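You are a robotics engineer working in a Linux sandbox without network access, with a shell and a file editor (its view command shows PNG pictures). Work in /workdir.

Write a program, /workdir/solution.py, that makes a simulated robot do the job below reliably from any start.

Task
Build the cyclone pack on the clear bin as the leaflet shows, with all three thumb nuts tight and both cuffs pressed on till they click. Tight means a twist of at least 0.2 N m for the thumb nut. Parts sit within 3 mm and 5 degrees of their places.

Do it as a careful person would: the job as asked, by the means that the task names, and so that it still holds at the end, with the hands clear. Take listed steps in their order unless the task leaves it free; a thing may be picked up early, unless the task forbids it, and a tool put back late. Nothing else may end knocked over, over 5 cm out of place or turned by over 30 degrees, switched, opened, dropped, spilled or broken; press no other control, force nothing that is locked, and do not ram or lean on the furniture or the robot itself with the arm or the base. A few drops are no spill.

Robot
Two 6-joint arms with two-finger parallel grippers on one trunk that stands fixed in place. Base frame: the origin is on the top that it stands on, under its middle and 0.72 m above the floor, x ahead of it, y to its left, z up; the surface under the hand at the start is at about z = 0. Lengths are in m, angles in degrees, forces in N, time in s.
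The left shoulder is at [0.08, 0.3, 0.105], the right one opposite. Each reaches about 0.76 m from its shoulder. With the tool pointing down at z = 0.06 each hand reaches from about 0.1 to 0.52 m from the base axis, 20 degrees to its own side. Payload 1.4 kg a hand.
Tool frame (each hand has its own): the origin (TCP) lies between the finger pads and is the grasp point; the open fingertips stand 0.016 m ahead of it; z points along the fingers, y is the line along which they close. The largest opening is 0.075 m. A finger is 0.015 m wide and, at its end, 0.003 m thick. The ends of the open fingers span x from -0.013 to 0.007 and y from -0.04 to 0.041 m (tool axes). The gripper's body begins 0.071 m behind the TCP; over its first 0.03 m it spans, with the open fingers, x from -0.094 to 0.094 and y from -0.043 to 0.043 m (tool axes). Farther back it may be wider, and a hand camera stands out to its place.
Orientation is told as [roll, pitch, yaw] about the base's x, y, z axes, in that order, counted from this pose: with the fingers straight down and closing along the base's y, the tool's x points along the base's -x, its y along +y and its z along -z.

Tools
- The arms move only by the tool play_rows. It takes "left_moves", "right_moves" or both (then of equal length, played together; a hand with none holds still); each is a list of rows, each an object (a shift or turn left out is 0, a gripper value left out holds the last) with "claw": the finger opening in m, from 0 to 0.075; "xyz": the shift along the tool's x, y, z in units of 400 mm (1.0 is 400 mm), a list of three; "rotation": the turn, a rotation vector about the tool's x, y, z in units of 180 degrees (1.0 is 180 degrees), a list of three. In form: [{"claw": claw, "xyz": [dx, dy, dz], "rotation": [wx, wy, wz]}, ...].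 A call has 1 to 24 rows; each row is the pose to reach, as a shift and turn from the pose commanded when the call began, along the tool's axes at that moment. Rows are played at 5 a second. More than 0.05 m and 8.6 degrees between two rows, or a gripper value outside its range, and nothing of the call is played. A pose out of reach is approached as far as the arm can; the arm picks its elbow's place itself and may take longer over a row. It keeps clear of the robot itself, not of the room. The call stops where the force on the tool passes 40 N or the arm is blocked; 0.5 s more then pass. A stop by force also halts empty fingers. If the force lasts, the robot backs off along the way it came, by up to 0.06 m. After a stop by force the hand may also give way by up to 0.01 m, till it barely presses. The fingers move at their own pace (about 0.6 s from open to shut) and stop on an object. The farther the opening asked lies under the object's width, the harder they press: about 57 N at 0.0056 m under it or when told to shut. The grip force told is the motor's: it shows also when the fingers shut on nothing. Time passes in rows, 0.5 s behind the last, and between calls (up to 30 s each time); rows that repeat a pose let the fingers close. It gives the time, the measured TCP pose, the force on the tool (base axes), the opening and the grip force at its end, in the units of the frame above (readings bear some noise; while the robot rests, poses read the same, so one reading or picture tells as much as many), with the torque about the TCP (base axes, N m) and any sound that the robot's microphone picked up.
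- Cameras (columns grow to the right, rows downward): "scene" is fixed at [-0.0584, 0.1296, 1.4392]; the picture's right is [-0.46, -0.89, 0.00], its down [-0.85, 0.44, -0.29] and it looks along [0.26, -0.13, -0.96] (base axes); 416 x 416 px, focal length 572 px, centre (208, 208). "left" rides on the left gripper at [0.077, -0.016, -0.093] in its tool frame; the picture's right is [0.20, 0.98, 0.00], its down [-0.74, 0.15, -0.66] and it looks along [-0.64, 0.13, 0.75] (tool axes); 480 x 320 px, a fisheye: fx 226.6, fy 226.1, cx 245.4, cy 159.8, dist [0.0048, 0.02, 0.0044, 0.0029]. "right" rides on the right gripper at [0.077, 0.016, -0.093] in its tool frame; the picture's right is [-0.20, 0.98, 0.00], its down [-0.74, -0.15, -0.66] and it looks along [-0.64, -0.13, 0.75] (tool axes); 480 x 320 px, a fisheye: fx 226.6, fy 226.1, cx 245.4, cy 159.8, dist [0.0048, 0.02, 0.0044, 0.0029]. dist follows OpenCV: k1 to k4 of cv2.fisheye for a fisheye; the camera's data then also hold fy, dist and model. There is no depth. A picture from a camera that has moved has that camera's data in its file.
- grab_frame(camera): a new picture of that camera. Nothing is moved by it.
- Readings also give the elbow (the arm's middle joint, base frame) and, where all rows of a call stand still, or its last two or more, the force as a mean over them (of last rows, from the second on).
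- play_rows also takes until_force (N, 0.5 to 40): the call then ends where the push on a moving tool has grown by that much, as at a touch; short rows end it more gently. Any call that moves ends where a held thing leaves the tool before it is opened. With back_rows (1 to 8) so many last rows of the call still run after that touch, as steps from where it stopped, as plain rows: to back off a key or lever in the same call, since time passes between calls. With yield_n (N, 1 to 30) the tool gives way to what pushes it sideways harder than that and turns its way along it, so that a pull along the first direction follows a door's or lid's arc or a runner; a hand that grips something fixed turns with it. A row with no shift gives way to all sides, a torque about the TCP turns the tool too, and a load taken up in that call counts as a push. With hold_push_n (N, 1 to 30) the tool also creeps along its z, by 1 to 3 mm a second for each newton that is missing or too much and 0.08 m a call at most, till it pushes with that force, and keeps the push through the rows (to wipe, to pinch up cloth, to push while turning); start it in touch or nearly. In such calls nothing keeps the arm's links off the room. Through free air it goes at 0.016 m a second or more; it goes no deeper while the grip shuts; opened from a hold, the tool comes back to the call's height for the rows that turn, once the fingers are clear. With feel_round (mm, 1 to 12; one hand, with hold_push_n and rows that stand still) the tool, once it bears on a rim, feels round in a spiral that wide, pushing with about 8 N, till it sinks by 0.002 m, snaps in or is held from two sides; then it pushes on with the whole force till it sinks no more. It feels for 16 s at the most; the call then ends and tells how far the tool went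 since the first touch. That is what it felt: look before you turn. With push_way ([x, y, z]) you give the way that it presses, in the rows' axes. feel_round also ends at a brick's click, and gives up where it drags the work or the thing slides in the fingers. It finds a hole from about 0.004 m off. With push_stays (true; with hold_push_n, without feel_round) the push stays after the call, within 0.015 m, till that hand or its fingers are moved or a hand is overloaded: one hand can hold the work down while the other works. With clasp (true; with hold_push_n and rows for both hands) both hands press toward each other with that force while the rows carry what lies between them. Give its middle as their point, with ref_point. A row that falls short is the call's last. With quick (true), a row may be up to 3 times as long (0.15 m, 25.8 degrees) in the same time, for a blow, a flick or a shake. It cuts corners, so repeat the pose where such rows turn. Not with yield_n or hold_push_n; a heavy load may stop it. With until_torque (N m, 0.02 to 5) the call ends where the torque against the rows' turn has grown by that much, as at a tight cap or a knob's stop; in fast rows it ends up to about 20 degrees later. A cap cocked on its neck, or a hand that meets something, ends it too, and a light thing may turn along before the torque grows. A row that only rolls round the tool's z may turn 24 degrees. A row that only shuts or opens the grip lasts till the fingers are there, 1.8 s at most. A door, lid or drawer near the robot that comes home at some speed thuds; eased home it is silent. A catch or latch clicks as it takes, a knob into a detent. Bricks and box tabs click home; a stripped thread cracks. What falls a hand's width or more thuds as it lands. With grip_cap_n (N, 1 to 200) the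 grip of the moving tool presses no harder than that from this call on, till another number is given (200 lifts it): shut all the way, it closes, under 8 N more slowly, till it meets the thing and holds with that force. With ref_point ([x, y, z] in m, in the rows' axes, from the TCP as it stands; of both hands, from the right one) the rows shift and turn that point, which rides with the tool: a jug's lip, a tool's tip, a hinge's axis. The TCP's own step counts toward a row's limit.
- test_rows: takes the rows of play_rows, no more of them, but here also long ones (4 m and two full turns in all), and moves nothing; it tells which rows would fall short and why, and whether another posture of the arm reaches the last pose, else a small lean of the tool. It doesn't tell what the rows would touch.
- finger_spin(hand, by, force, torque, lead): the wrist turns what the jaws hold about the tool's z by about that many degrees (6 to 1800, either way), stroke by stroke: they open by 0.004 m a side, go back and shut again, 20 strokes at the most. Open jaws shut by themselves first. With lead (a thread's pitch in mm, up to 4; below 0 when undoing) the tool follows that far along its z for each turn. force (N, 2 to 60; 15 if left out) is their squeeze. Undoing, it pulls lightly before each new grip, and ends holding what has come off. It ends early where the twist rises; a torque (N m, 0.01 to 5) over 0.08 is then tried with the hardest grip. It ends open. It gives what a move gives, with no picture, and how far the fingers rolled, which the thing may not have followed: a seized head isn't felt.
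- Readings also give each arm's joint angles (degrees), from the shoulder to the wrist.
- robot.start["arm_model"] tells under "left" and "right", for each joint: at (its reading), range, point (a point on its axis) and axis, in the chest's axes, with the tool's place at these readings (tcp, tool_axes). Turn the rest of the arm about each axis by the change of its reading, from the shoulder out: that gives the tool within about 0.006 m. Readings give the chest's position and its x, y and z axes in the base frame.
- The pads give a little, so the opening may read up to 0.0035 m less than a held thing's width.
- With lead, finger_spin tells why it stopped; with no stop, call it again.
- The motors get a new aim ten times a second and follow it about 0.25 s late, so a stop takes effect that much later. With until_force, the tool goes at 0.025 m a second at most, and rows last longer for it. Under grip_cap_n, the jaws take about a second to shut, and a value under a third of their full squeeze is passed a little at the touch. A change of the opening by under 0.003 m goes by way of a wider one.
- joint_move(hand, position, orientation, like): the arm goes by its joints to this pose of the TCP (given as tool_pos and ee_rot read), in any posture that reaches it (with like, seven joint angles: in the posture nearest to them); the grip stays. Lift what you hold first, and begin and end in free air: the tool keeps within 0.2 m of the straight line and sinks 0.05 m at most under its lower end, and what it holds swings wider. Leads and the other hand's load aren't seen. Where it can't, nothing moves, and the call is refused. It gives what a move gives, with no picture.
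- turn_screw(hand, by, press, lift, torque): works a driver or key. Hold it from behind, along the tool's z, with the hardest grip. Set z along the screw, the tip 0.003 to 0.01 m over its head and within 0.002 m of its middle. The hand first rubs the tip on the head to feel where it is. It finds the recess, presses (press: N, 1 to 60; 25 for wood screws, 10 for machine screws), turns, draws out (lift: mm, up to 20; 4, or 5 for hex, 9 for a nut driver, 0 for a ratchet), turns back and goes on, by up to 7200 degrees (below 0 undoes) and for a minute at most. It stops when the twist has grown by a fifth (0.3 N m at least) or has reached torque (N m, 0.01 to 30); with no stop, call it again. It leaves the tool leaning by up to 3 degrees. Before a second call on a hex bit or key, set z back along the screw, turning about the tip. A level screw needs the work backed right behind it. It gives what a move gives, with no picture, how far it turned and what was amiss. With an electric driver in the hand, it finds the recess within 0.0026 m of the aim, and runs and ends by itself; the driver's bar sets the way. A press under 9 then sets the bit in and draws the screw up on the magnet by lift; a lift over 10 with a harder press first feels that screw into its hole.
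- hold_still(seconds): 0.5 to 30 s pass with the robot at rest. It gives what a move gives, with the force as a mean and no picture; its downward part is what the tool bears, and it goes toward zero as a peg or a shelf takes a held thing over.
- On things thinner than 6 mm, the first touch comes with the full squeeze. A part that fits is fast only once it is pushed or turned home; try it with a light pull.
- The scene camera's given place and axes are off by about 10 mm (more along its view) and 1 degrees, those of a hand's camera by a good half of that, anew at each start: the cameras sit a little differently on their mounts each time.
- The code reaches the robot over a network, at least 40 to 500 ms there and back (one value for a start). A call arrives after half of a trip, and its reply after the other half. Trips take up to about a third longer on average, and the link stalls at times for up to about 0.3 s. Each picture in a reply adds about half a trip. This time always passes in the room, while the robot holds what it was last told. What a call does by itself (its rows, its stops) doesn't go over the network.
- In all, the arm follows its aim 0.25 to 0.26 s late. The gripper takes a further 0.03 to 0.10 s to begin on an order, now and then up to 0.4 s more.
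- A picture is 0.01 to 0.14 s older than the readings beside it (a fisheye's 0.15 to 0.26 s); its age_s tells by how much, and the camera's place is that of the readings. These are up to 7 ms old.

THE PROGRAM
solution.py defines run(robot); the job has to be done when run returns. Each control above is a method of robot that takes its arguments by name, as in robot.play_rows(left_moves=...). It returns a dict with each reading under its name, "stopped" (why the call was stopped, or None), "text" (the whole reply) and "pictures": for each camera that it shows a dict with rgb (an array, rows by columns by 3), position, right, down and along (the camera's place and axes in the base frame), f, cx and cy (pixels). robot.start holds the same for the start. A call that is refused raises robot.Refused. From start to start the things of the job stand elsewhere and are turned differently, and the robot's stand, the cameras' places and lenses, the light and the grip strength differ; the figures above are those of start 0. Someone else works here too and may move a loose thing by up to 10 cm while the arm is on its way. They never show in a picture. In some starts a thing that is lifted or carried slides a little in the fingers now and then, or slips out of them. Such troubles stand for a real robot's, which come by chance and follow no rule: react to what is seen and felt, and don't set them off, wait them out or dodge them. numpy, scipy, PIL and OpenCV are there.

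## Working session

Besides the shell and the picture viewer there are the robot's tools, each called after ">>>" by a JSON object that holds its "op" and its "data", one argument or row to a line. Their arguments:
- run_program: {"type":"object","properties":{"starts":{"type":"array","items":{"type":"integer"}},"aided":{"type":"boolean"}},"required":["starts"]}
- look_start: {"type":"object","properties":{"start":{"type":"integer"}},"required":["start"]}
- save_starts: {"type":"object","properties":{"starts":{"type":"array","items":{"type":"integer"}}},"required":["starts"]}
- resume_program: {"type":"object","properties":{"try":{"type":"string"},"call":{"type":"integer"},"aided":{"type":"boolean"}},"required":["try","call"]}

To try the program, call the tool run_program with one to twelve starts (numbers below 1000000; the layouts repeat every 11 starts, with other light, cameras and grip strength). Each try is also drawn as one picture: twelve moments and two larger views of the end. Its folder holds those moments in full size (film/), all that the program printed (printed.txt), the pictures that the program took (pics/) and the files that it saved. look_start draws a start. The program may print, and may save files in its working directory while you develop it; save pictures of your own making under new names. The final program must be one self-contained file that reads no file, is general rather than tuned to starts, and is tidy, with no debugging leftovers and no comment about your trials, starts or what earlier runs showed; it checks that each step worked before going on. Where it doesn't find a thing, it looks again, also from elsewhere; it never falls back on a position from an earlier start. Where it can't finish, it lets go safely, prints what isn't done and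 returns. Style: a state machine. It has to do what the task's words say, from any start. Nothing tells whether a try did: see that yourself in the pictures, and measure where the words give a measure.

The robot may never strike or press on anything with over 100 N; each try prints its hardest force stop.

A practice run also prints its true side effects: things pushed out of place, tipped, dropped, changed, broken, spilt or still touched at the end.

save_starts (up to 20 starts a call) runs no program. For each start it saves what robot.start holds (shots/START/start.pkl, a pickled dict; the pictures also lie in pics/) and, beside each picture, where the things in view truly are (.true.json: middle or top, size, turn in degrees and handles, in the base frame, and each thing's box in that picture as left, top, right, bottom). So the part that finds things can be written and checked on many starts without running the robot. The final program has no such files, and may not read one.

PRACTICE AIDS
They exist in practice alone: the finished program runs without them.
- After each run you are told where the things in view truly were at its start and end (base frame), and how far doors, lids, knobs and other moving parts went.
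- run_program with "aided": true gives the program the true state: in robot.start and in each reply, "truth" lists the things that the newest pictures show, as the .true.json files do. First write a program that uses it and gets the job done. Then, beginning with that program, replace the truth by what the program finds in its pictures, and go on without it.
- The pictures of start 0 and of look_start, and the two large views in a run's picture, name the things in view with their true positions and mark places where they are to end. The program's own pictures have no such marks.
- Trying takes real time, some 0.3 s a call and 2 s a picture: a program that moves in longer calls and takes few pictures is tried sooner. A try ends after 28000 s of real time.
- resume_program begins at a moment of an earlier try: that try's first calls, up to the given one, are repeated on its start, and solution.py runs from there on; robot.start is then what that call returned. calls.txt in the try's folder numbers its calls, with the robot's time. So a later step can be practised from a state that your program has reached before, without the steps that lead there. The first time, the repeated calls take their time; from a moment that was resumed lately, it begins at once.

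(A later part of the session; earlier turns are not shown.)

```bash
cd /workdir; cat src/g_job.py | tail -n +331
```

```text
        self.held = self.gripped
        if pick.aside.any():
            arm.glide(shifted(goal, pick.aside + UP * 4 * MM), 0.003)
            arm.settle(shifted(goal, pick.aside + UP * 4 * MM), (1.2 * MM, 3 * MM, 0.05), 2)
        if arm.holds(thing.kind):
            arm.glide(shifted(goal, pick.aside + UP * (pick.rise + 3 * MM)), 0.006)
        return self.carry

    def carry(self):
        """Takes the part to just above its place."""
        if self.arm.holds(self.thing.kind):
            self.check_held()
            if self.bring_to(self.transfer):
                return self.insert if self.spot else self.set_down
        if not self.arm.holds(self.thing.kind):
            return self.dropped
        return self.setback(f"the way is barred for the {self.thing.kind.name}", self.put_back)

    def bring_to(self, transfer):
        """Moves the held part over the transfer's goal; returns whether it got there."""
        arm, place = self.arm, transfer.place
        self.transfer, self.seat = transfer, transfer.goal
        tops = [arm.chain.solve(shifted(transfer.goal, UP * place.rise) @ inverse(self.held), 1.0), place.path[0]]
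        return any(top is not None and arm.holds(self.thing.kind) and self.go(arm, top) for top in tops)

    def put_back(self):
        """Takes a part that cannot be fitted with this grip to a free spot of the table."""
        arm, thing, old = self.arm, self.thing, self.transfer
        if norm((arm.pose() @ self.held)[:2, 3] - old.goal[:2, 3]) < 0.01:
            if self.spot and arm.is_held_down():
                return self.release
            arm.rise_to(shifted(old.goal, UP * old.place.rise) @ inverse(self.held))
        self.bad_poses.append(old.place.T)
        self.spot = None
        picks = {arm: {(old.tilt, old.bearing): old.pick}, arm.other(): {}}
        rests = [np.eye(4)] if thing.upright() else [
            pose(R=yaw_turn(yaw)) @ thing.kind.leaning(lean_of(thing.T)) for yaw in range(0, 360, 30)]
        for spot, rest in itertools.product(self.free_spots(thing, thing)[:30], rests):
            for transfer in pair_up(thing, picks, self.places_for(thing, spot @ rest, 0.03, picks)):
                if self.bring_to(transfer):
                    return self.set_down
            if not arm.holds(thing.kind):
                return self.dropped
        arm.shift(-UP * (arm.pose() @ self.held)[2, 3], 0.005, until_force=10)
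        arm.grip(old.pick.opening)
        return self.dropped

    def dropped(self):
        """The part has left the fingers, perhaps into its place."""
        arm, thing = self.arm, self.thing
        where, self.held = (arm.pose() @ self.held)[:3, 3], None
        text = f"the {thing.kind.name} slipped out of the fingers"
        if self.spot and norm(where[:2] - self.transfer.goal[:2, 3]) < 0.012:
            arm.rise_to(shifted(self.transfer.place.T, UP * self.transfer.place.rise))
            thing.T, thing.fitted = self.transfer.goal, True
            return self.setback(text, self.verify)
        arm.rise_to(shifted(arm.pose(), UP * 0.03))
        self.lose(thing, where)
        return self.setback(text, self.search)

    def set_down(self):
        """Sets the part on the table, to be gripped anew."""
        arm, thing = self.arm, self.thing
        above = shifted(self.seat, UP * 6 * MM)
        arm.glide(above @ inverse(self.held), 0.006)
        if arm.holds(thing.kind):
            self.check_held()
            arm.settle(above @ inverse(self.held), (2 * MM, 2.5 * MM, 0.01))
            self.lower(self.seat)
        if not arm.holds(thing.kind):
            return self.dropped
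        had_fallen = not thing.upright()
        thing.T = shifted(self.seat, ((arm.pose() @ self.held)[:3, 3] - self.seat[:3, 3]) * [1, 1, 0])
        arm.grip(self.transfer.place.opening)
        self.held = None
        arm.rise_to(shifted(arm.pose(), UP * max(0.03, self.transfer.pick.rise)))
        if had_fallen:
            self.lose(thing, thing.T[:3, 3])
        return self.setback(f"the {thing.kind.name} needs a new grip", self.search if had_fallen else self.choose)

    def insert(self):
        """Lines the part up over its guides and lowers it; where it sticks, tries again a little aside."""
        arm, kind = self.arm, self.thing.kind
        hover, seated = kind.entry - kind.seat + 5 * MM, kind.proud + (2.2 if kind is NUT else 3) * MM
        across = arm.pose()[:3, 1] * [1, 1, 0]
        self.rig.sounds.clear()
        for ahead, aside in FEELING_STEPS:
            if self.height() > hover + 12 * MM:
                self.check_held()
            if not hover - 3 * MM < self.height() < hover + 8 * MM:
                arm.glide(shifted(self.seat, UP * hover) @ inverse(self.held), 0.006)
            if not arm.holds(kind):
                return self.dropped
            view = self.check_held()
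            seen = self.pack_shift(view, [(kind.shape, view.tool @ self.held)]) @ self.transfer.goal
            self.seat = at_height(seen, self.transfer.goal[2, 3])
            aim = shifted(self.seat, (ahead * np.cross(across, UP) + aside * across) * MM)
            arm.settle(shifted(aim, UP * hover) @ inverse(self.held), (0.5 * MM, 2.5 * MM, 0.007), 5)
            lowest = self.lower(aim)
            if arm.holds(kind) and seated < lowest < kind.entry - kind.seat - 3 * MM:
                arm.press(10)
                lowest = self.height() + MM
                arm.press(0)
            if not arm.holds(kind):
                return self.dropped
            if lowest < seated or arm.is_held_down():
                return self.click if kind in CUFFS else self.release
            print(f"The {kind.name} sticks {lowest / MM:.0f} mm above its seat.")
            hover = min(hover + 2 * MM, lowest + 7 * MM)
        self.setbacks += 2
        return self.setback(f"the {kind.name} does not go in", self.put_back)

    def lower(self, aim):
        """Lowers the held part towards the pose aim until it rests, and leaves it unloaded; returns its height."""
        arm, stalls = self.arm, 0
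        while stalls < 2 and arm.holds(self.thing.kind) and self.height() > -6 * MM:
            before = self.height()
            step = 0.5 * gap(arm.pose(), aim @ inverse(self.held)) * (not stalls)
            step[2] = -4 * MM if stalls else -np.clip(before + 3 * MM, 5 * MM, 7 * MM)
            arm.play(arm.line(step, 0.003))
            stalls = stalls + 1 if before - self.height() < -0.3 * step[2] else 0
        lowest = self.height()
        arm.ease()
        return lowest

    def click(self):
        """Presses a cuff on until it is heard to snap."""
        for force in (6, 12, 18, 25, 32):
            if not self.clicked() and self.arm.holds(self.thing.kind):
                self.arm.press(force)
        self.arm.press(0)
        if self.clicked():
            return self.release
        if not self.arm.holds(self.thing.kind):
            return self.dropped
        return self.setback(f"the {self.thing.kind.name} does not click",
                            self.put_back if self.setbacks % 3 == 2 else self.insert)

    def release(self):
        """Lets go of the seated part."""
        self.arm.grip(self.transfer.place.opening)
        self.held = None
        self.thing.T, self.thing.fitted = self.transfer.goal, True
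        self.arm.rise_to(shifted(self.arm.pose(), UP * self.transfer.place.rise))
        return self.verify

    def sighting(self, view):
        """The pose in which a view shows the part that was fitted last, and how surely (None: it cannot tell)."""
        kind, others = self.thing.kind, self.room.bodies(self.thing)
        shift = self.pack_shift(view, [(kind.shape, self.thing.T)])
        T = shift @ self.thing.T
        fit = max((fit_shapes([(kind.shape, T)], [view], [MM, MM, 3 * MM, 0.03, 0.03, 0.02], T, others,
                              start=[0, 0, z, 0, 0, 0]) for z in {0, kind.proud}), key=lambda fit: fit.quality)
        sureness = fit.quality + 0.1 * has_colour(kind, fit.T @ T, [view], others)
        return inverse(shift) @ fit.T @ T, sureness if fit.count > 18 else None

    def verify(self):
        """Checks that the part has stayed in its place, from more sides if one view leaves a doubt."""
        arm, thing, kind = self.arm, self.thing, self.thing.kind

        def is_low(T):
            return T[2, 3] - kind.seat - kind.proud < 3 * MM and lean_of(T) < 4.5

        T, sureness = self.sighting(arm.look())
        if (sureness or 0) < 0.42 or not is_low(T):
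            top = apply(thing.T, [UP * kind.height])
            looks = plan_looks(arm, self.sample_view[arm], top, np.ones(1), self.room, 3, self.setbacks, thing)
            found = [self.sighting(arm.look()) for q in looks if self.go(arm, q, OPEN)]
            found = sorted([pair for pair in found if pair[1] is not None], key=lambda pair: pair[1])
            T, sureness = found[len(found) // 2] if found else (T, sureness)
        if sureness is not None and sureness < 0.37:
            self.lose(thing, thing.T[:3, 3])
            return self.setback(f"the {kind.name} is not in its place", self.search)
        if not is_low(T) or (kind in CUFFS and not self.clicked()):
            thing.T, thing.fitted = pose(T[:3, 3], thing.T[:3, :3]), False
            return self.setback(f"the {kind.name} does not sit right", self.choose)
        return self.reach_nut if kind is NUT else self.tick_off

    def tick_off(self):
        """Ends a step; when the last nut is tight, the others are to be tried once more."""
        print(f"Done: {self.thing.kind.name}.")
        self.todo.remove((self.thing.kind, self.spot))
        self.setbacks, self.bad_poses = 0, []
        if self.thing.kind is NUT and self.todo[0][0] is not NUT:
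            self.nuts_to_check = [nut for nut in self.room.of(NUT) if nut is not self.thing]
        return self.choose

    # ------------------------------------------------------------ the thumb nuts

    def nut_pose(self, heading):
        """The tool's pose for a grip on the nut that is being turned."""
        return pose(self.seat[:3, 3] + UP * MM) @ grasp_pose(NUT, heading, self.swing.tilt)

    def sweep(self, start, end, row, drop=0.0, **options):
        """Turns the hand about the nut's axis."""
        chain = self.arm.chain
        path = [chain.solve(shifted(self.nut_pose(heading), -UP * drop), -1.0)
                for heading in np.linspace(start, end, 2 + int(abs(end - start) / row))[1:]]
        commands = [chain.forward(q) for q in path if q is not None]
        self.arm.play(commands + commands[-1:], **options)

    def grip_nut(self):
        """Brings the hand down round the nut, at the start of its swing, and shuts it."""
        goal = self.nut_pose(self.swing.start)
        self.arm.get_in_step()
        if norm(gap(self.arm.pose(), goal)[:3]) > 6 * MM:
            self.arm.glide(goal, 0.004)
        self.arm.settle(goal, (1.5 * MM, 1.5 * MM, 0.05), 3)
        self.arm.grip(0.0)
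        return self.arm.holds(NUT)

    def leave_nut(self):
        self.arm.grip(self.swing.reach.opening)
        self.arm.shift(UP * self.swing.reach.rise, 0.008)

    def reach_nut(self):
        """Brings the hand that has the widest swing over the nut."""
        centre = self.thing.T[:3, 3]
        swings = [swing for arm in self.arms for swing in plan_swings(arm, centre, self.obstacles(arm, self.thing))]
        for self.swing in sorted(swings, key=lambda swing: -swing.worth):
            self.arm, reach = self.swing.arm, self.swing.reach
            if self.go(self.arm, reach.path[0], reach.opening, reach.path[1:]):
                return self.screw if self.spot else self.tighten
        self.setbacks += 4
        return self.setback("no hand can get to the nut", self.verify)

    def screw(self):
        """Runs the nut down its stud, stroke by stroke, until the twist rises."""
        arm, nut, start, end = self.arm, self.thing, self.swing.start, self.swing.end
        foot = self.pack_shift(arm.look(), [(NUT.shape, nut.T)]) @ nut.T
        for _ in range(0, 10 * 360, start - end):
            self.seat = shifted(foot, UP * max(0.0, NUT.proud - THREAD_PITCH * nut.turned / 360))
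            if not self.grip_nut():
                self.leave_nut()
                return self.setback("the fingers did not get hold of the nut on its stud", self.verify)
            fresh = nut.turned < 250
            self.sweep(start, end, 4 if fresh else 7.5, (5 if fresh else 1) * MM, until_torque=0.35)
            if arm.stopped:
                self.leave_nut()
                return self.tighten
            nut.turned += start - end
            arm.grip(self.swing.reach.opening)
            self.sweep(end, start, 7.5)
        self.leave_nut()
        nut.turned = 0
        self.setbacks += 3
        return self.setback("the nut turns without getting tight", self.verify)

    def tighten(self):
        """Turns the nut on in small steps until its twist is well above what counts as tight."""
        arm, nut, start = self.arm, self.thing, self.swing.start
        if not self.go(arm, self.swing.reach.path[0]):
            return self.setback("the hand cannot get back to the nut", self.reach_nut)
        view = arm.look()
        self.seat = self.pack_shift(view, [(NUT.shape, nut.T)]) @ nut.T
        T, sureness = self.sighting(view)
        if (sureness or 0) > 0.42 and T[2, 3] > NUT.seat + 3 * MM and nut.turned < 4 * 360:
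            return self.setback("the hand was stopped before the nut is down", self.screw)
        twist = 0.0
        for _ in range(3):
            if twist > TIGHT_TWIST or not self.grip_nut():
                break
            for heading in np.arange(start, start - 36, -3):
                self.sweep(heading, heading - 3, 2)
                twist = max(twist, arm.moment[2])
                if twist > TIGHT_TWIST:
                    break
            else:
                arm.grip(self.swing.reach.opening)
                self.sweep(start - 36, start, 7.5)
        self.leave_nut()
        if twist < 0.75 * TIGHT_TWIST:
            return self.setback("the nut is not tight yet", self.screw)
        print(f"The nut took a twist of {twist:.2f} N m.")
        return self.tick_off if self.spot else self.choose

    # ------------------------------------------------------------ the end

    def finish(self):
        """Takes the hands away."""
        for arm in self.arms:
            self.park(arm)


def run(robot):
    Job(robot).run()
```

```bash
cd /workdir; cat src/f_plan.py; cat dev/a6.py; cat dev/a1.py; cat dev/t5.py
```

```text
# ---------------------------------------------------------------- planning

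PAD = np.array([-1.0, 0.0, 9.0]) * MM
SHOULDER = np.array([0.029, 0.0, 0.092])
TILTS = (20, 26, 14, 32, 8, 38, 0, 46)
BACK_TILTS = (-16, -25, -34, -40)
ALL_TILTS = (*TILTS, *range(54, 180, 6), *range(-174, -18, 6), 180)
PICK_SLACKS = (8 * MM, 5.5 * MM, 4 * MM)
SCREW_SLACK = 5 * MM
PARK = np.radians([-25, -35, 105, 70, 90, 0])
SURVEY = np.radians([
    [11, -36, 121, 77, 103, 35], [34, -35, 121, 81, 103, 47], [113, -36, 122, 75, 99, 28], [88, -37, 120, 80, 113, 54],
    [60, 5, 81, 78, 91, 2], [65, 0, 94, 46, 68, -25], [68, 15, 67, 80, 81, -28], [63, 16, 57, 80, 75, -28],
    [30, 33, 44, 80, 69, -43], [25, 31, 45, 81, 113, 42], [31, 17, 64, 80, 107, 44], [24, 14, 71, 80, 116, 61],
    [-48, 17, 79, 79, 56, 96], [-2, 13, 75, 63, 68, -36], [-6, 16, 67, 76, 61, -53], [17, -5, 90, 80, 75, -47],
    [-7, -35, 119, 80, 71, -51], [-35, -37, 120, 81, 77, -39]])


def grasp_pose(kind, bearing, tilt):
    """The tool's pose in the frame of a part that it grips."""
    R = tool_axes(bearing, tilt)
    ahead = 7 * MM * abs(R[2, 2]) + 8 * MM * abs(R[2, 0])
    height = kind.tips + ahead if abs(tilt) <= 90 else min(kind.tips + ahead, kind.height - 3.5 * MM - ahead)
    return pose(UP * height - R @ PAD, R)


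class Reach:
    """A straight way down to a pose of the tool, with its joint angles and what it costs."""

    def __init__(self, T, rise, aside, path, opening, room, cost):
        self.T, self.rise, self.aside, self.path = T, rise, aside, path
        self.opening, self.room, self.cost, self.barred = opening, room, cost, False


def plan_reach(arm, T, rise, width, slacks, obstacles, aside=np.zeros(3)):
    """The way from rise above T down to T with the fingers round something width wide, or None."""
    top = arm.chain.solve(shifted(T, UP * rise))
    if top is None:
        return None
    best = None
    for slack in slacks:
        opening = min(0.075, width + 2 * slack)
        body = hand_spheres(arm.hand, opening)
        shifts = [UP * z for z in np.linspace(0, rise, 2 + int(rise / 0.03))]
        shifts += [shift + aside for shift in shifts if aside.any()]
        spheres = np.vstack([placed_spheres(shifted(T, shift), body) for shift in shifts])
        room = clearance(spheres, obstacles)
        if (spheres[:, 2] > spheres[:, 3]).all() and (best is None or room > best[0] + 0.5 * MM):
            best = room, opening
        if room > 5 * MM or room < -6 * MM:
            break
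    if best is None or best[0] < 1.0 * MM:
        return None
    path = [top, arm.chain.solve(T)]
    if path[-1] is None or clearance(arm.link_spheres(path[-1])[2:], obstacles) < 5 * MM:
        return None
    own = shoulder_gap(arm, top, spheres)
    if own < 0.04:
        return None
    limits = arm.chain.limits
    spare = np.degrees(np.minimum(np.array(path) - limits[:, 0], limits[:, 1] - np.array(path)).min())
    cost = 3 * math.exp(-best[0] / (4 * MM)) + math.exp(-(spare - 3) / 4) + 0.15 * abs(path[-1][5])
    cost += 4 * math.exp((0.04 - own) / 0.012) + math.exp((26 - math.degrees(min(top[2], path[-1][2]))) / 6)
    return Reach(T, rise, aside, path, best[1], best[0], cost)


def shoulder_gap(arm, q, spheres):
    shoulder = arm.chain.points[0] * [1, 1, 0] + turn(arm.chain.axes[0] * q[0]) @ SHOULDER
    return (np.linalg.norm(spheres[:, :3] - shoulder, axis=1) - spheres[:, 3]).min()


def raised(arm, q, rise):
    """Joint angles with the tool higher by rise, leaning it further where that is needed."""
    T = shifted(arm.chain.true_pose(q), UP * rise)
    out = T[:3, 3] - arm.chain.points[0]
    axis = np.cross(out, UP) / norm(out[:2])
    for lean in range(0, 60, 8):
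        found = arm.chain.solve(nudged(T, np.r_[0, 0, 0, axis * math.radians(lean)]))
        if found is not None:
            return found
    return None


def path_room(arm, path, body, obstacles, enough):
    """The least gap along a path of joint angles; near its ends a gap counts for more."""
    samples = [path[0]]
    for a, b in zip(path, path[1:]):
        count = 1 + int(np.abs((b - a) * [1, 1, 1, 0.6, 0.5, 0.4]).max() / 0.025)
        samples += [a + (b - a) * k / count for k in range(1, count + 1)]
    ends = [arm.chain.true_pose(q) for q in (path[0], path[-1])]
    least = np.inf
    for k in np.random.default_rng(0).permutation(len(samples)):
        T = arm.chain.true_pose(samples[k])
        spheres = placed_spheres(T, body)
        if k % 3 == 0:
            spheres = np.vstack([spheres, arm.link_spheres(samples[k])[2:]])
        room = min(clearance(spheres, obstacles), (spheres[:, 2] - spheres[:, 3]).min())
        away = min(norm(gap(T, end) * [1, 1, 1, 0.1, 0.1, 0.1]) for end in ends)
        least = min(least, room + max(0.0, 12 * MM - 0.3 * away))
        if least < enough:
            break
    return least


def plan_route(arm, start, goal, body, obstacles, least):
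    """A path of joint angles from start to goal that keeps body at least so far from the obstacles, or None."""
    rises = (0, 0.03, 0.07, 0.12, 0.18, 0.25)
    ups = [[q if not rise else raised(arm, q, rise) for rise in rises] for q in (start, goal)]
    best, best_room = None, least
    for i, j in sorted(np.ndindex(len(rises), len(rises)), key=sum):
        if ups[0][i] is None or ups[1][j] is None:
            continue
        path = [ups[0][i]] * (i > 0) + [ups[1][j]] * (j > 0) + [goal]
        room = path_room(arm, [start, *path], body, obstacles, best_room)
        if room > best_room:
            best, best_room = path, room
        if best_room > 18 * MM:
            break
    return best


def way_out(thing, lift, obstacles):
    """The level shift that frees a thing from what overhangs or closely hems it."""
    skin = apply(thing.T, thing.kind.skin)
    column = np.vstack([skin + UP * z for z in np.linspace(6 * MM, lift, 6)])
    shifts = [np.zeros(3)] + [np.array([x, y, 0]) for r in (5, 10, 16, 24) for x, y in ring(12, r * MM)]
    if clearance(balls(column), obstacles) > 3 * MM:
        return shifts[0]
    start = clearance(balls(skin), obstacles)
    shifts = [shift for shift in shifts if clearance(balls(skin + shift / 2), obstacles) >= min(start, 2 * MM)]
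    return max(shifts, key=lambda shift: min(clearance(balls(column + shift), obstacles), 5 * MM) - 0.1 * norm(shift))


def grasps_at(kind, T, tilts):
    """Poses of the tool round a part that is at T, by tilt and bearing; the fingers close along a level line."""
    keys = itertools.product(tilts, range(0, 360, 15 if abs(T[2, 2]) > 0.999 else 180))
    poses = {(tilt, bearing): T @ grasp_pose(kind, bearing, tilt) for tilt, bearing in keys}
    return {key: tool for key, tool in poses.items() if tool[2, 2] < -0.45}


def plan_picks(arm, thing, obstacles):
    """The ways in which the arm can take a thing, by tilt and bearing."""
    kind = thing.kind
    tilts, lift = TILTS + BACK_TILTS, min(kind.height - kind.tips + 0.022, 0.045)
    if not thing.upright():
        tilts = [tilt for tilt in ALL_TILTS if clearance(placed_spheres(grasp_pose(kind, 0, tilt), PALM), kind.bulk) > 0]
        lift = 0.045
    aside = way_out(thing, lift, obstacles) if thing.middle()[2] < 0.05 else np.zeros(3)
    picks = {key: plan_reach(arm, T, lift, kind.width, PICK_SLACKS, obstacles, aside)
             for key, T in grasps_at(kind, thing.T, tilts).items()}
    return {key: pick for key, pick in picks.items() if pick}


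def plan_places(arm, kind, goal, rise, obstacles, tilts):
    """The ways in which the arm can set a part down at goal from rise above it, by tilt and bearing."""
    places = {key: plan_reach(arm, T, rise, kind.width, (3.5 * MM,), obstacles)
              for key, T in grasps_at(kind, goal, tilts).items()}
    for (tilt, _), place in places.items():
        if place and goal[2, 3] > 0 and lean_of(goal) < 1:
            place.cost += max(0, tilt - 32) / 4
    return {key: place for key, place in places.items() if place}


def rise_for(kind):
    """How far above its seat a part is clear of the pack."""
    clear = {TUBE: 0.114, SHROUD: 0.114, CONE: 0.133, PLATE: 0.154, NUT: 0.17}.get(kind, kind.entry + 9 * MM)
    return clear - kind.seat


class Transfer:
    """How one hand takes a part and brings it to the pose goal."""

    def __init__(self, arm, thing, pick, place, tilt, bearing):
        self.arm, self.thing, self.pick, self.place, self.tilt, self.bearing = arm, thing, pick, place, tilt, bearing
        self.cost = pick.cost + place.cost + abs(160 - lean_of(pick.T)) / 25 + 1.5 * (tilt in BACK_TILTS)
        self.grasp = grasp_pose(thing.kind, bearing, tilt)
        self.goal = place.T @ inverse(self.grasp)


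def pair_up(thing, picks, places):
    """Transfers from the picks and places of both arms, the best first."""
    found = []
    for arm in picks:
        for (tilt, bearing), pick in picks[arm].items():
            fitting = [place for key, place in places[arm].items()
                       if key[0] == tilt and (key[1] - bearing) % (thing.kind.period or 15) == 0]
            if fitting:
                found.append(Transfer(arm, thing, pick, min(fitting, key=lambda place: place.cost), tilt, bearing))
    return sorted(found, key=lambda transfer: transfer.cost)


def with_onward(transfers, onward):
    """The transfers with the cost of the best onward one added; none if there is no way onward."""
    for transfer in transfers * bool(onward):
        transfer.cost += onward[0].cost
    return transfers * bool(onward)


def gather(plan, spots, enough):
    """The transfers that plan finds for the first so many spots that have any, the best first."""
    found = itertools.islice(filter(None, map(plan, spots)), enough)
    return sorted(itertools.chain(*found), key=lambda transfer: transfer.cost)


class Swing:
    """How one hand turns a nut: with this tilt, from the heading start clockwise to the heading end."""

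    def __init__(self, arm, tilt, start, end, reach):
        self.arm, self.tilt, self.start, self.end, self.reach = arm, tilt, start, end, reach
        self.worth = start - end - 2 * abs(tilt - 14)


def plan_swings(arm, centre, obstacles):
    """Ways for the arm to turn a nut that is at centre, the best first."""
    found = []
    for tilt in (8, 14, 20, 26, 32):
        run = []
        for heading in range(180, -186, -5):
            reach = plan_reach(arm, pose(centre) @ grasp_pose(NUT, heading, tilt), 0.022, NUT.width, (SCREW_SLACK,),
                               obstacles)
            if reach and reach.room > 2.5 * MM and heading >= -180:
                run.append((heading, reach))
                continue
            run = run[max(0, len(run) - 28) // 2:][:28]
            if len(run) > 8:
                found.append(Swing(arm, tilt, run[0][0], run[-1][0], run[0][1]))
            run = []
    return sorted(found, key=lambda swing: -swing.worth)


def sight_of(view, points, bodies):
    """How well a view shows each of the points, from 0 to 1."""
    way = view.T[:3, 3] - points
    distance = np.linalg.norm(way, axis=1)
    worth = np.clip(0.28 * way[:, 2] / distance ** 2 - 0.35, 0, 0.6) / 0.6 * (distance > 0.13)
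    worth[worth > 0] *= in_sight(view, points[worth > 0], bodies)
    return worth


def plan_looks(arm, view, points, need, room, count, seed, but=None):
    """Joint angles from which the arm's camera shows the points that are needed most, and from many sides.

    view is any view that this camera has taken. need is lowered by what the looks will show. The thing
    but hides nothing.
    """
    low, high = np.radians([-50, -38, 35, 35, 55, -100]), np.radians([115, 50, 122, 82, 120, 100])
    body, obstacles, bodies = hand_spheres(arm.hand, 0.075), room.obstacles(), room.bodies(but)
    wanted, parked, options = np.flatnonzero(need > 0.05 * need.max()), arm.other().outline(PARK), []
    for q in np.random.default_rng(seed).uniform(low, high, (1500, 6)):
        other = view.taken_from(q, parked)
        spheres = placed_spheres(other.tool, body)
        if ((spheres[:, 2] - spheres[:, 3]).min() > 0.1 and shoulder_gap(arm, q, spheres) > 0.06
                and clearance(np.vstack([spheres, arm.link_spheres(q)[2:]]), obstacles) > 0.03):
            options.append((sight_of(other, points[wanted], []) @ need[wanted], q, other))
    options = sorted(options, key=lambda option: -option[0])[:120]
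    options = [(q, other.T[:3, 3], sight_of(other, points[wanted], bodies)) for _, q, other in options]
    chosen = []
    while options and len(chosen) < count:
        q, eye, worth = max(options, key=lambda option: option[2] @ need[wanted])
        options = [option for option in options if norm(option[1] - eye) > 0.07]
        need[wanted] *= 1 - 0.4 * worth
        chosen.append(q)
    return sorted(chosen, key=lambda q: q[0])
exec(open('/workdir/dev/a1.py').read())
log=[];adopt0=Room.adopt
def adopt(self,kind,fits):
    log.append((kind,[f for f in fits if self.could_hold(kind,f[0],f[3])]));adopt0(self,kind,fits)
Room.adopt=adopt
for i in map(int,sys.argv[1:]):
    job,R,V,kind,p,lean=acase(i);log.clear();t=time.process_time()
    if i<100: p=apply(pickle.load(open('dev/askew.pkl','rb'))[ASKEW[i][:2]],UP*kind.height/2)
    if i>=100 or ASKEW[i][0]=='025': refresh(job)
    before=list(R.things);R.take_stock(V[-12:],V[-18:]);t=time.process_time()-t
    fits=[f for k,f in log if k is kind][0];rows=[]
    for T,q,h,s in sorted(fits,key=lambda f:f[2]-(f[1] or 0)):
        l=lean_of(T);d=norm(apply(T,UP*kind.height/2)-p)*1e3;key=(h,round(l/30),d<20,round(math.atan2(T[1,2],T[0,2])/1.57) if 8<l<172 and d<20 else 0)
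        if key not in[r[0] for r in rows]: rows.append((key,f'{"F" if h>.04 else ""}d{d:.0f} l{l:.0f} q{q or 0:.2f}'))
    new=[x for x in R.things if x not in before];ok=any(x.kind is kind and norm(x.middle()-p)<0.012 and abs(lean_of(x.T)-lean)<6 for x in new)
    print(f'{i:3d}','ok  ' if ok else 'FAIL',kind.name[-6:],f'{lean:3d}',f'{t:.0f}s',' | '.join(r[1] for r in rows[:4]),[(x.kind.name[-5:],x.middle().round(3).tolist(),round(lean_of(x.T))) for x in new if not(x.kind is kind and norm(x.middle()-p)<0.012)] or '',flush=True)
exec(open('/workdir/dev/dv.py').read());exec(open('/workdir/dev/cases.py').read())
# run, start, first call, last call, kind, middle, lean
ASKEW=[('025',26,223,243,CARRIER,(.39,-.025,.126),0),('025',26,244,264,CARRIER,(.39,-.025,.126),0),('025',28,435,455,GASKET,(.404,-.04,.128),36),('025',28,456,475,GASKET,(.404,-.04,.128),36),
('025',29,520,538,FILTER,(.383,.006,.157),42),('025',29,539,557,FILTER,(.383,.006,.157),42),('025',33,539,558,PLATE,(.36,0,.16),24),('025',33,559,579,PLATE,(.36,0,.16),24),
('025',32,864,885,CONE,(.372,.032,.119),76),('025',32,886,952,CONE,(.372,.032,.119),76),('028',49,535,561,PLATE,(.401,-.162,.029),17),('028',49,562,586,PLATE,(.401,-.162,.029),17),
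('025',32,222,262,CONE,(.372,.032,.119),76),('025',27,175,195,SHROUD,(.516,-.078,.027),91)]
def acase(i):
    if i>=100:
        job,R,V,kind,xy,lean=case(i-100);p=np.r_[xy,kind.leaning(lean)[2,3]+kind.leaning(lean)[2,2]*kind.height/2]
    else:
        run,n,a,b,kind,p,lean=ASKEW[i];job=state_at(run,n,b);V=views_in(run,n,a,b,job);R=job.room;p=np.array(p)
        R.things=[t for t in R.things if not(t.kind is kind and not t.fitted and norm(t.middle()-p)<0.02)]
    for th in R.things: th.kind=next(k for k in COUNTS if k.name==th.kind.name)
    return job,R,V,kind,p,lean
# development wrapper: logs, checkpoints, resume
import sys as _sys, traceback as _tb, os as _os
RESUME=None;LAST=None;VERB=1;DROPS=None;SLIPS={};BACK={}
def mm(x): return (np.array(x)*np.r_[[1e3]*3,[57.3]*3][:len(x)]).round(1)
def run(robot):
    G=run.__globals__;L=open('log.txt','w',buffering=1);N=[0];T=[0.];LOG=[];TR=[];HF=[];QS=[];ST=[]
    def log(*a): print(f'[{N[0]} {T[0]:.0f}]',*a,file=L)
    pr=print
    def both(*a,**k):
        pr(*a,**k)
        if 'file' not in k: log('PRINT',*a)
    G['print']=both;G['log']=log
    job=Job(robot);state='survey';_os.makedirs('views',exist_ok=True)
    if RESUME:
        N[0],state,job=load(RESUME,robot)
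        for a in job.arms: a.in_step=False;a.read(robot.start)
    call0=Rig.call
    def counted(self,name,**kw):
        N[0]+=1
        try: r=call0(self,name,**kw)
        except robot.Refused as e: log('REFUSED',name,e);raise
        T[0]=r.get('time',T[0]) or T[0]
        if r.get('truth'): TR[:]=r['truth']
        if name=='test_rows':
            if 'fall short' in r['text']: log('   test:',r['text'][:200].replace('\n',' | '))
        elif name!='grab_frame':
            extra=[l for l in r['text'].split('\n') if not l.startswith(('time','left_','right_','chest','left joints','right joints','stops so far'))]
            if extra: log('   text:',extra)
        return r
    Rig.call=counted
    fit0=fit_shapes
    def fit(bodies,views,*a,**k):
        f=fit0(bodies,views,*a,**k);fr=_sys._getframe(1);who=fr.f_code.co_name
        if who in('fit','<genexpr>','<listcomp>'): who=fr.f_back.f_code.co_name+'/'+who
        if 'check_held' in who: HF.append(f)
        elif len(views)==1 and 'sighting' not in who and 'guesses' not in who and 'refined' not in who and 'take_stock' not in who and 'adopt' not in who and 'listcomp' not in who and (f.quality<0.3 and f.count or 'doubt' not in who):
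            nm=[n for n,kd in dict(KN,rack=RACK).items() if kd.shape is bodies[-1][0]][0]
            log('   fit',who,nm,'q',round(f.quality,2),f.count,mm(f.step))
        return f
    G['fit_shapes']=fit
    look0=Arm.look
    def look(arm):
        v=look0(arm);held=job.held.copy() if job.held is not None else None
        dump((N[0],cur[0],v,job.thing and Thing(job.thing.kind,job.thing.T.copy()),held,list(TR)),f'views/{N[0]}.pkl');return v
    Arm.look=look
    def wrap(cls,name,show):
        f0=getattr(cls,name)
        def f(self,*a,**k):
            r=f0(self,*a,**k);show(self,r,*a,**k);return r
        setattr(cls,name,f)
    def st(arm): return f'F{arm.force} M{arm.moment} o{arm.opening}'
    def off(j): return mm(gap(j.seat,j.arm.pose()@j.held)) if j.held is not None and j.seat is not None else ''
    def held_log(j,r):
        b=max(HF[1:] or HF,key=lambda f:f.quality);log('   held',j.thing.kind.name,'q',round(HF[0].quality,2),HF[0].count,mm(HF[0].step),*(('SLID' if j.held is j.gripped else 'alt',round(b.quality,2),mm(b.step)) if b.quality>HF[0].quality+0.08 else ()),'o',j.arm.opening);HF.clear()
    wrap(Job,'check_held',held_log)
    settle0=Arm.settle
    def settle(a,T_,*x):
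        ST[:]=[T_,mm(gap(T_,a.pose())[:3])];r=settle0(a,T_,*x)
        if not(cur[0]=='screw' and r): log('   settle',r,*ST[1:],mm(gap(T_,a.pose()))[3:])
        return r
    Arm.settle=settle
    wrap(Arm,'grip',lambda a,r,c:cur[0]=='screw' or log('   grip',c,st(a)))
    wrap(Arm,'press',lambda a,r,c:log('   press',c,off(job),st(a)))
    wrap(Job,'lower',lambda j,r,aim:log('   lowered',round(r*1e3,1),off(j),st(j.arm)))
    def played(a,r,*x,**k):
        who=_sys._getframe(2).f_code.co_name;QS.append((N[0],cur[0],who,a.hand,a.q.copy(),a.command.copy(),a.force.copy(),a.moment.copy(),a.opening,a.claw))
        if who=='settle': ST.append(mm(gap(ST[0],a.pose())[:3]))
        if who=='lower': log('     step',off(job),a.force)
    wrap(Arm,'play',played)
    wrap(Job,'sweep',lambda j,r,a,b,*x,**k:a>b and log('   sweep',a,b,mm(gap(j.nut_pose(b),j.arm.pose())),st(j.arm)))
    wrap(Job,'approach',lambda j,r,ts:log('   approach',r,len(ts),*((j.arm.hand,'tilt',j.transfer.tilt,'goal',mm(j.transfer.goal[:3,3]),round(lean_of(j.transfer.goal)),'cost',round(j.transfer.cost,2),'room',mm([j.transfer.pick.room,j.transfer.place.room]),'aside',mm(j.transfer.pick.aside),'at',mm(j.thing.T[:3,3])) if ts else ())))
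    wrap(Room,'take_stock',lambda R,r,vs,**k:log('   stock',len(vs),'missing',[k.name for k in R.missing()],'fallen',[(t.kind.name,mm(t.middle()),round(lean_of(t.T))) for t in R.things if not t.upright()]))
    wrap(Job,'sighting',lambda j,r,v:log('   sighting',mm(gap(j.thing.T,r[0])),r[1] and round(r[1],2)))
    cur=[state];state=getattr(job,state)
    START=int(_os.getcwd().split('start')[-1])
    def step(state):
        cur[0]=state.__name__;log('==',cur[0],job.todo[0][0].name if job.todo else '','cpu',round(time.process_time()),'MB',__import__('resource').getrusage(0).ru_maxrss//1024)
        if cur[0] in('choose','search','reach_nut','dropped'):
            vs=job.views
            if cur[0]!='search': job.views=[]
            dump((N[0],cur[0],job),f'state{N[0]}.pkl');job.views=vs
        try: return state()
        except robot.Refused as e:
            log(_tb.format_exc())
            for a in job.arms: a.in_step=False
            return job.setback('refused',job.resume)
    def until(state,*names):
        while state and state.__name__ not in names: state=step(state)
        return state
    def truth(kind): log('   TRUTH',[{k:v for k,v in t.items() if k not in('name','box')} for t in TR if t['name']==kind.name])
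    def drop(kind,lean,z):
        job.setbacks=0;job.bad_poses=[];job.spot=None;job.todo=[(kind,None)];rng=np.random.default_rng(START);log('#### DROP',kind.name,lean,z)
        for _ in range(3):
            found=[]
            for th in [t for t in job.room.loose() if t.kind is kind and t.upright()]:
                picks=job.picks_for(th)
                spots=sorted(job.free_spots(th),key=lambda s:-job.room.space_for(kind,s))[:12]
                for s in spots:
                    for yaw in rng.permutation(12)*30:
                        found+=pair_up(th,picks,job.places_for(th,shifted(s,UP*z)@pose(R=yaw_turn(yaw))@kind.leaning(lean),0.01,picks))[:1]
                        if found: break
                    if len(found)>3: break
                if found: break
            if not job.approach(found): log('cannot');return
            s=until(job.pick,'set_down','choose','finish')
            if s and s.__name__=='set_down': break
        else: return
        job.arm.grip(min(0.075,kind.width+0.012));job.arm.grip(0.0)
        old=[t for t in job.room.things if t is not job.thing];until(job.dropped,'choose','finish')
        for _ in range(5):
            truth(kind);new=[t for t in job.room.loose() if t.kind is kind and (t not in old)]
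            log('#### FOUND',[(mm(t.middle()),round(lean_of(t.T))) for t in new])
            new=[t for t in new if not t.upright()]
            if not new: return
            job.spot=None;t0=time.process_time();ts=job.relays(new[0],job.picks_for(new[0]));log('   planned',len(ts),round(time.process_time()-t0))
            if not (job.approach(ts) or job.approach(job.clearings(new[0]))): log('#### NO WAY');return
            until(job.pick,'choose','finish')
    back=list(BACK.get(START,[]));slips=list(SLIPS.get(START,[]));travel0=Arm.travel
    def travel(a,path,claw=None,pace=1.0):
        if slips and cur[0]=='carry' and job.spot and KN[slips[0]] is job.thing.kind:
            slips.pop(0);log('#### SLIP');travel0(a,[path[0] if len(path)>1 else (a.q*2+path[0])/3],claw,pace);a.grip(min(0.075,job.thing.kind.width+0.012));a.grip(0.0);return False
        return travel0(a,path,claw,pace)
    Arm.travel=travel
    try:
        if DROPS:
            until(state,'choose')
            for name,lean,z in DROPS[START]: drop(KN[name],lean,z)
            state=job.finish
        while state:
            if state.__name__=='choose' and back and job.todo and job.todo[0][0] is KN[back[0]]:
                kind=KN[back.pop(0)];job.spot=None;log('#### BACK',kind.name)
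                for th in [t for t in job.room.loose() if t.kind is kind]:
                    picks={a:{k:p for k,p in P.items() if k[0]<0} for a,P in job.picks_for(th).items()}
                    if job.approach(job.relays(th,picks)): state=job.pick;break
            if LAST is not None and len(job.todo)<=LAST: break
            state=step(state)
        print('left:',[k.name for k,_ in job.todo])
    except Exception:
        log(_tb.format_exc());raise
    finally: dump(QS,'qs.pkl')
```

```bash
cd /workdir; cat dev/dv.py; cat dev/r10.py; cat dev/cases.py; cat dev/a5.py | head -80
```

```text
import os,glob,pickle,sys,time
os.environ['OPENBLAS_NUM_THREADS']='1'
for f in sorted(glob.glob('/workdir/src/*.py')): exec(compile(open(f).read(),f,'exec'),globals())
np.set_printoptions(suppress=True,linewidth=200)
def oldviews(path,chains=None):
    log=pickle.load(open(path,'rb'));st=log[0][2]
    chains=chains or {h:Chain(st['arm_model'][h],np.array(st['chest position'])) for h in HANDS}
    V=[];last=st;dr={h:np.zeros(6) for h in HANDS}
    for k,c,r in log:
        if k!='pic':
            for h in HANDS:
                d=read_joints(r,h)-read_joints(last,h); dr[h]=np.where(abs(d)>0.004,np.sign(d),dr[h])
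            last=r;continue
        if c!='scene': V.append(View(r['pictures'][c],c,chains[c],read_joints(last,c),dr[c],last[c+'_opening']))
    return st,chains,V
def oldmasks(V):
    masks={}
    for h in HANDS:
        g=np.array([cv2.cvtColor(v.rgb,cv2.COLOR_RGB2GRAY) for v in V if v.hand==h])
        masks[h]=cv2.erode((np.percentile(g,85,axis=0)>95).astype(np.uint8),np.ones((9,9),np.uint8))
    return masks
class Crop:
    """upright pinhole crop around a point"""
    def __init__(s,v,c,half,n=400):
        s.v=v;s.c=np.array(c,float);e=v.T[:3,3];s.D=norm(s.c-e);z=(s.c-e)/s.D;x=np.cross(z,UP);x/=norm(x);y=np.cross(z,x)
        s.R=np.c_[x,y,z];s.n=n;s.k=n/2/half
        g=(np.arange(n)-n/2+0.5)/s.k;P=s.c+g[None,:,None]*x+g[:,None,None]*y
        uv=v.project(P).astype(np.float32);s.im=cv2.remap(v.rgb[:,:,::-1],uv[...,0],uv[...,1],cv2.INTER_CUBIC)
        s.el=np.degrees(np.arcsin(-z[2]))
    def px(s,P):
        X=(np.asarray(P)-s.v.T[:3,3])@s.R;return X[...,:2]/X[...,2:]*s.D*s.k+s.n/2-0.5
    def dots(s,P,col=(0,255,0),r=0):
        for u in s.px(P).reshape(-1,2):
            if abs(u).max()<5000: cv2.circle(s.im,(int(round(u[0])),int(round(u[1]))),r,col,-1)
    def gamma(s,g): s.im=(255*(s.im/255.)**g).astype(np.uint8)
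    def text(s,t): cv2.putText(s.im,t,(3,14),0,0.45,(0,255,255),1)
def sheet(ims,cols,out='/workdir/v/a.png'):
    ims=list(ims);H=max(i.shape[0] for i in ims);W=max(i.shape[1] for i in ims)
    ims=[cv2.copyMakeBorder(i,0,H-i.shape[0],0,W-i.shape[1],0) for i in ims]
    while len(ims)%cols: ims.append(ims[0]*0)
    cv2.imwrite(out,np.vstack([np.hstack(ims[i:i+cols]) for i in range(0,len(ims),cols)]))
exec(open('/workdir/dev/t_common.py').read())
def survey(n,run='020'):
    arms,V,TR=load(f'/workdir/runs/{run}_start{n}/log.pkl');W=[]
    for a in arms.values(): a.chain.errors=Chain.ERROR_MEAN.copy()
    for v in V: v.recalibrate()
    for t in TR:
        K=[k for k in KN.values() if k.name==t['name']]
        if K:
            T=pose([*t['centre'][:2],0],yaw_turn(t['yaw']+90));T=T@pose([-0.0111*(K[0].period==120),0,0])
            if not any(w.kind is K[0] and norm(w.T[:3,3]-T[:3,3])<0.004 for w in W): W.append(Thing(K[0],T))
    return arms,V,W
num=lambda f:int(''.join(c for c in os.path.basename(f) if c.isdigit()))
def first_state(run,n):
    f=min(glob.glob(f'/workdir/runs/{run}_start{n}/state*.pkl'),key=num);c,_,job=load(f);V=[]
    for g in sorted(glob.glob(f'/workdir/runs/{run}_start{n}/views/*.pkl'),key=num):
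        if num(g)<=c:
            v=load(g)[2];v.chain=job.rig.arms[v.hand].chain;v.recalibrate();V.append(v)
    return job,V
def state_at(run,n,c):
    f=min((f for f in glob.glob(f'/workdir/runs/{run}_start{n}/state*.pkl') if num(f)>=c),key=num);return load(f)[2]
def views_in(run,n,a,b,job=None):
    V=[]
    for g in sorted(glob.glob(f'/workdir/runs/{run}_start{n}/views/*.pkl'),key=num):
        if a<=num(g)<=b:
            v=load(g)[2];v.call=num(g)
            if job: v.chain=job.rig.arms[v.hand].chain;v.recalibrate()
            V.append(v)
    return V
def overlay(v,kind,T,half=None,n=200):
    C=Crop(v,apply(T,UP*kind.height/2),half or max(kind.radius*1.5,kind.height*0.8),n);C.gamma(0.8)
    p,_=kind.shape.edges(apply(inverse(T),v.T[:3,3]));p=apply(T,p);C.dots(p[~hidden_by([(kind.shape,T)],p,v.T[:3,3])]);C.text(str(getattr(v,'call','')));return C.im
def nearest(V,p,k):
    p=np.array(p,float);return sorted([v for v in V if v.shows(p[None])[0]],key=lambda v:norm(v.T[:3,3]-p))[:k]
def refresh(job):
    """brings an old checkpoint up to date with the source"""
    R=job.room;F=R.fixtures[7:];R.fixtures=Room().fixtures
    for t in R.things: t.kind=next(k for k in COUNTS if k.name==t.kind.name)
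    R.add_leaflet(np.c_[F[:,:2],F[:,5]-0.02]);return R
exec(open('/workdir/dev/dv.py').read());exec(open('/workdir/dev/cases.py').read())
log=[]
def adopt(self,kind,guesses,views):
    fits=[self.fit(kind,T,views) for T in guesses]
    log.append((kind,[(T,q or 0) for T,q in fits if self.could_hold(kind,T,3*MM)]))
Room.adopt=adopt
allf={}
for i in map(int,sys.argv[1:]):
    job,R,V,kind,xy,lean=case(i);log.clear();t=time.process_time()
    for th in R.things: th.kind=next(k for k in COUNTS if k.name==th.kind.name)
    R.take_stock(V,True);t=time.process_time()-t
    fits=[f for k,f in log if k is kind][0];rows=[]
    for T,q in sorted(fits,key=lambda f:-f[1]):
        l=lean_of(T);dz=(T[2,3]-kind.leaning(l)[2,3])*1e3;d=norm(apply(T,UP*kind.height/2)[:2]-xy)*1e3
        key=(round(l),d<25,round(yaw_of(T)/90) if 8<l<172 and d<25 else 0)
        if key not in[r[0] for r in rows]: rows.append((key,f'{"*" if d<25 else " "}{l:.0f} q{q:.2f} z{dz:+.1f} {T[:2,3].round(3)}'))
    print(f'{i:2d}',kind.name[-6:],f'{lean:3d}',f'{t:.0f}s',' |'.join(r[1] for r in rows[:4]),flush=True)
# (start, first call, last call, kind, xy, lean) of searches in run 023
CASES=[(1,100,115,CONE,(.468,-.346),75),(1,135,150,NUT,(.544,-.383),0),(1,170,186,INLET_CUFF,(.370,-.379),0),
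(2,100,119,NUT,(.3425,.2645),0),(2,135,152,OUTLET_CUFF,(.288,.169),90),(2,175,194,OUTLET_CUFF,(.196,.119),0),(2,212,230,TUBE,(.321,.158),0),
(3,100,118,FILTER,(.198,.07),90),(3,119,183,FILTER,(.198,.07),90),(3,245,263,FILTER,(.198,.07),90),(3,245,263,CONE,(.161,.038),0),(3,392,410,NUT,(.280,-.317),0),
(4,100,117,SLEEVE,(.247,-.3035),90),(4,140,157,SLEEVE,(.477,-.155),0),(4,174,191,NUT,(.231,-.345),90),(4,192,253,NUT,(.231,-.345),90),(4,277,294,NUT,(.278,-.278),90),(4,295,357,NUT,(.278,-.278),90),(4,383,400,NUT,(.201,.164),180),(4,419,436,OUTLET_CUFF,(.240,-.321),0),
(5,229,246,SHROUD,(.423,-.34),90),(5,247,266,SHROUD,(.423,-.34),90),(5,297,314,SHROUD,(.154,.038),90),(5,315,375,SHROUD,(.154,.038),90),(5,382,399,SHROUD,(.154,.038),90),(5,529,546,INLET_CUFF,(.321,.158),0),(5,689,731,CONE,(.478,-.32),0),
(6,100,117,TUBE,(.369,.283),99),(6,118,136,TUBE,(.369,.283),99),(6,159,176,TUBE,(.32,.161),99),(6,232,249,NUT,(.201,.11),0),(6,250,269,NUT,(.201,.11),0),(6,232,249,CONE,(.212,.044),75),
(7,99,116,NUT,(.224,-.117),90),(7,132,149,FILTER,(.161,-.118),0),
(8,104,121,OUTLET_CUFF,(.128,.114),0),(8,122,142,OUTLET_CUFF,(.128,.114),0),(8,161,178,SHROUD,(.162,.041),90),(8,179,216,SHROUD,(.162,.041),90),
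(9,133,150,CONE,(.36,-.274),75),(10,99,116,NUT,(.478,.117),0),(10,156,173,SLEEVE,(.161,.118),0)]
def case(i):
    n,a,b,kind,xy,lean=CASES[i]
    fs=[f for f in sorted(glob.glob(f'/workdir/runs/023_start{n}/state*.pkl'),key=num) if num(f)<=a+2]
    job=load(fs[-1])[2];V=[v for v in views_in('023',n,a,b,job)];R=job.room
    R.things=[t for t in R.things if not(t.kind is kind and norm(t.middle()[:2]-xy)<0.02)]
    for k,t in enumerate(list(R.things)):
        if any(o is not t and o.kind.width and t.kind.width and norm(o.middle()[:2]-t.middle()[:2])<0.012 for o in R.things[:k]): R.things.remove(t)
    if kind not in R.missing(): R.things.remove(min(R.of(kind),key=lambda t:norm(t.middle()[:2]-xy)))
    return job,R,V,kind,np.array(xy),lean
exec(open('/workdir/dev/a2.py').read().split("if __name__")[0])
from scipy import ndimage
E=lambda k,d:float(os.environ.get(k,d))
def likeness(kind,view):
    return np.exp(-colour_miss(kind,view.rgb/np.float32(view.chain.white))**2).astype(np.float32)
def edge_field(view,kind,blur):
    slopes=view.slopes().astype(np.float32)/20;a,b=slopes[...,:3],slopes[...,3:]
    weight=cv2.dilate(likeness(kind,view),np.ones((5,5),np.uint8))*view.free_pixels()/((a*a+b*b).sum(2)+E('S0',8)**2)
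    return cv2.GaussianBlur(np.dstack([(a*a-b*b).sum(2)*weight,(2*a*b).sum(2)*weight]),(0,0),blur)
def centres(R,kind,views,count,clue):
    cell=6*MM;alike=[t for t in R.things if t.kind is kind or t in R.loose() and colour_miss(kind,np.array(t.kind.colour)/100)<1.3]
    maps=[]
    for v in views:
        sl=(v.slopes().astype(np.float32)**2).sum(2)/400;busy=cv2.GaussianBlur(np.sqrt(sl),(0,0),E('BB',3))**2
        like=likeness(kind,v)*busy/(busy+E('B0',4)**2);mask=open_pixels(v,alike).astype(np.float32)
        maps.append(cv2.GaussianBlur(np.dstack([np.log(like+0.1)*mask,mask]).astype(np.float32),(0,0),2))
    grid=np.mgrid[-25:26,-25:26,1:35].transpose(3,1,2,0)*cell+[clue[0],clue[1],0];vote=np.zeros(grid.shape[:3]);obstacles=R.obstacles()
    for k,layer in enumerate(grid):
        P=layer.reshape(-1,3);total=sum(sample(m,v.project(P)) for v,m in zip(views,maps))
        gaps=distances(balls(P),obstacles)
        ok=(gaps>4*MM)&(np.minimum(gaps,P[:,2])<0.045)&(total[:,1]>1.5)
        vote[k]=((np.exp((total[:,0]+math.log(0.15))/(total[:,1]+1))-0.1)**2*ok).reshape(layer.shape[:2])
    vote=ndimage.gaussian_filter(vote,0.35*kind.radius/cell,mode='constant');out=[]
    for _ in range(count):
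        c=grid[np.unravel_index(vote.argmax(),vote.shape)];out.append(c);vote[np.linalg.norm(grid-c,axis=3)<reach_of(kind)*1.2]=0
    return out
def reach_of(kind): return 0.009+0.4*max(kind.radius,kind.height/2)
def local(R,kind,centre,views,fields):
    reach=reach_of(kind);cell=reach/(10 if kind.period else 7);span=int((math.hypot(kind.radius,kind.height/2)+reach)/cell)+2;n=2*span+1
    grid=np.mgrid[-span:span+1,-span:span+1,-span:span+1].reshape(3,-1).T*cell;code=np.array([n*n,n,1])
    cells=np.flatnonzero(np.linalg.norm(grid,axis=1)<=reach);cells=cells[distances(balls(grid[cells]+centre),R.obstacles())>0]
    others=R.bodies();k=[k for k,v in enumerate(views) if v.sees(centre,0.45) and v.inside(v.project(centre)) and not hidden_by(others,centre[None],v.T[:3,3])[0]]
    k=sorted(k,key=lambda k:norm(views[k].T[:3,3]-centre))[:5]
    if not len(cells) or len(k)<2: return []
    F=[(views[j],sample(fields[j],views[j].project(grid+centre)).view(np.complex64)[:,0]) for j in k];out=[]
    step=10 if kind.period else 20
    for lean in range(0,45 if kind.period else 181,step):
        for yaw in np.arange(0,359,360/max(1,round(360/step*math.sin(math.radians(lean))))):
            T=pose(centre,yaw_turn(yaw)@turn([0,math.radians(lean),0]))@pose(-UP*kind.height/2);score=np.zeros(len(cells));count=0
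            for v,f in F:
                eye=apply(inverse(T),v.T[:3,3]);P,W=kind.shape.edges(eye)
                keep=np.flatnonzero(np.abs((P*W)[:,:2].sum(1))<(1e-6 if kind.period else 1));keep=keep[::1+len(keep)//70];keep=keep[~kind.shape.hides(P[keep],eye)]
                P,W=P[keep],W[keep];along=(v.project(apply(T,P+W*MM))-v.project(apply(T,P)))@[1,1j]
                offs=np.round((apply(T,P)-centre)/cell).astype(int)@code
                score-=(f[cells[:,None]+offs]@((along.conj()/abs(along))**2).astype(np.complex64)).real;count+=len(P)
            out.append((shifted(T,grid[cells[score.argmax()]]),score.max()/(count+40)))
    return out
def guesses(R,kind,V,clue):
    C=centres(R,kind,V,int(E('NC',5)),clue);fields=[edge_field(v,kind,2.2 if kind.period else 1.6) for v in V]
    out=sorted([g for c in C for g in local(R,kind,c,V,fields)],key=lambda o:-o[1]);G=[]
    for T,q in out[:200]:
        if R.space_for(kind,T)>-12*MM and apply(T,kind.shape.rim_points)[:,2].min()>-8*MM: G.append((T,q))
        if len(G)>=16: break
    return C,G
if __name__=='__main__':
  ims=[]
  for i in map(int,sys.argv[1:]):
    job,R,V,kind,p,lean=acase(i)
    if i<100: p=apply(pickle.load(open('dev/askew.pkl','rb'))[ASKEW[i][:2]],UP*kind.height/2)
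    t=time.process_time();C,G=guesses(R,kind,V,p+[0.03,-0.04,0]);t1=time.process_time()
    def d(T): return f'd{norm(apply(T,UP*kind.height/2)-p)*1e3:.0f} l{lean_of(T):.0f}'
    print(i,kind.name[-7:],lean,sum(v.shows(p[None])[0] for v in V),'v',[round(norm(c-p)*1e3) for c in C],f'{t1-t:.0f}s',' | '.join(f'{d(T)} {s:.2f}' for T,s in G[:3]),end=' => ')
    starts=[T@pose(R=yaw_turn(y)) for T,_ in G[:3 if kind.period else 16] for y in range(0,kind.period or 1,15)]
    if not starts: print();continue
    for reach,keep in((6,5),(4,3),(3,3)):
        F=sorted([fit6(R,kind,T,V,reach) for T in starts],key=lambda f:-f[1]);starts=[f[0] for f in F[:keep]]
    print(f'{time.process_time()-t1:.0f}s',' | '.join(f'{d(T)} q{q:.2f} n{n} sp{R.space_for(kind,T)*1e3:.0f}' for T,q,n in F[:2]),flush=True)
```

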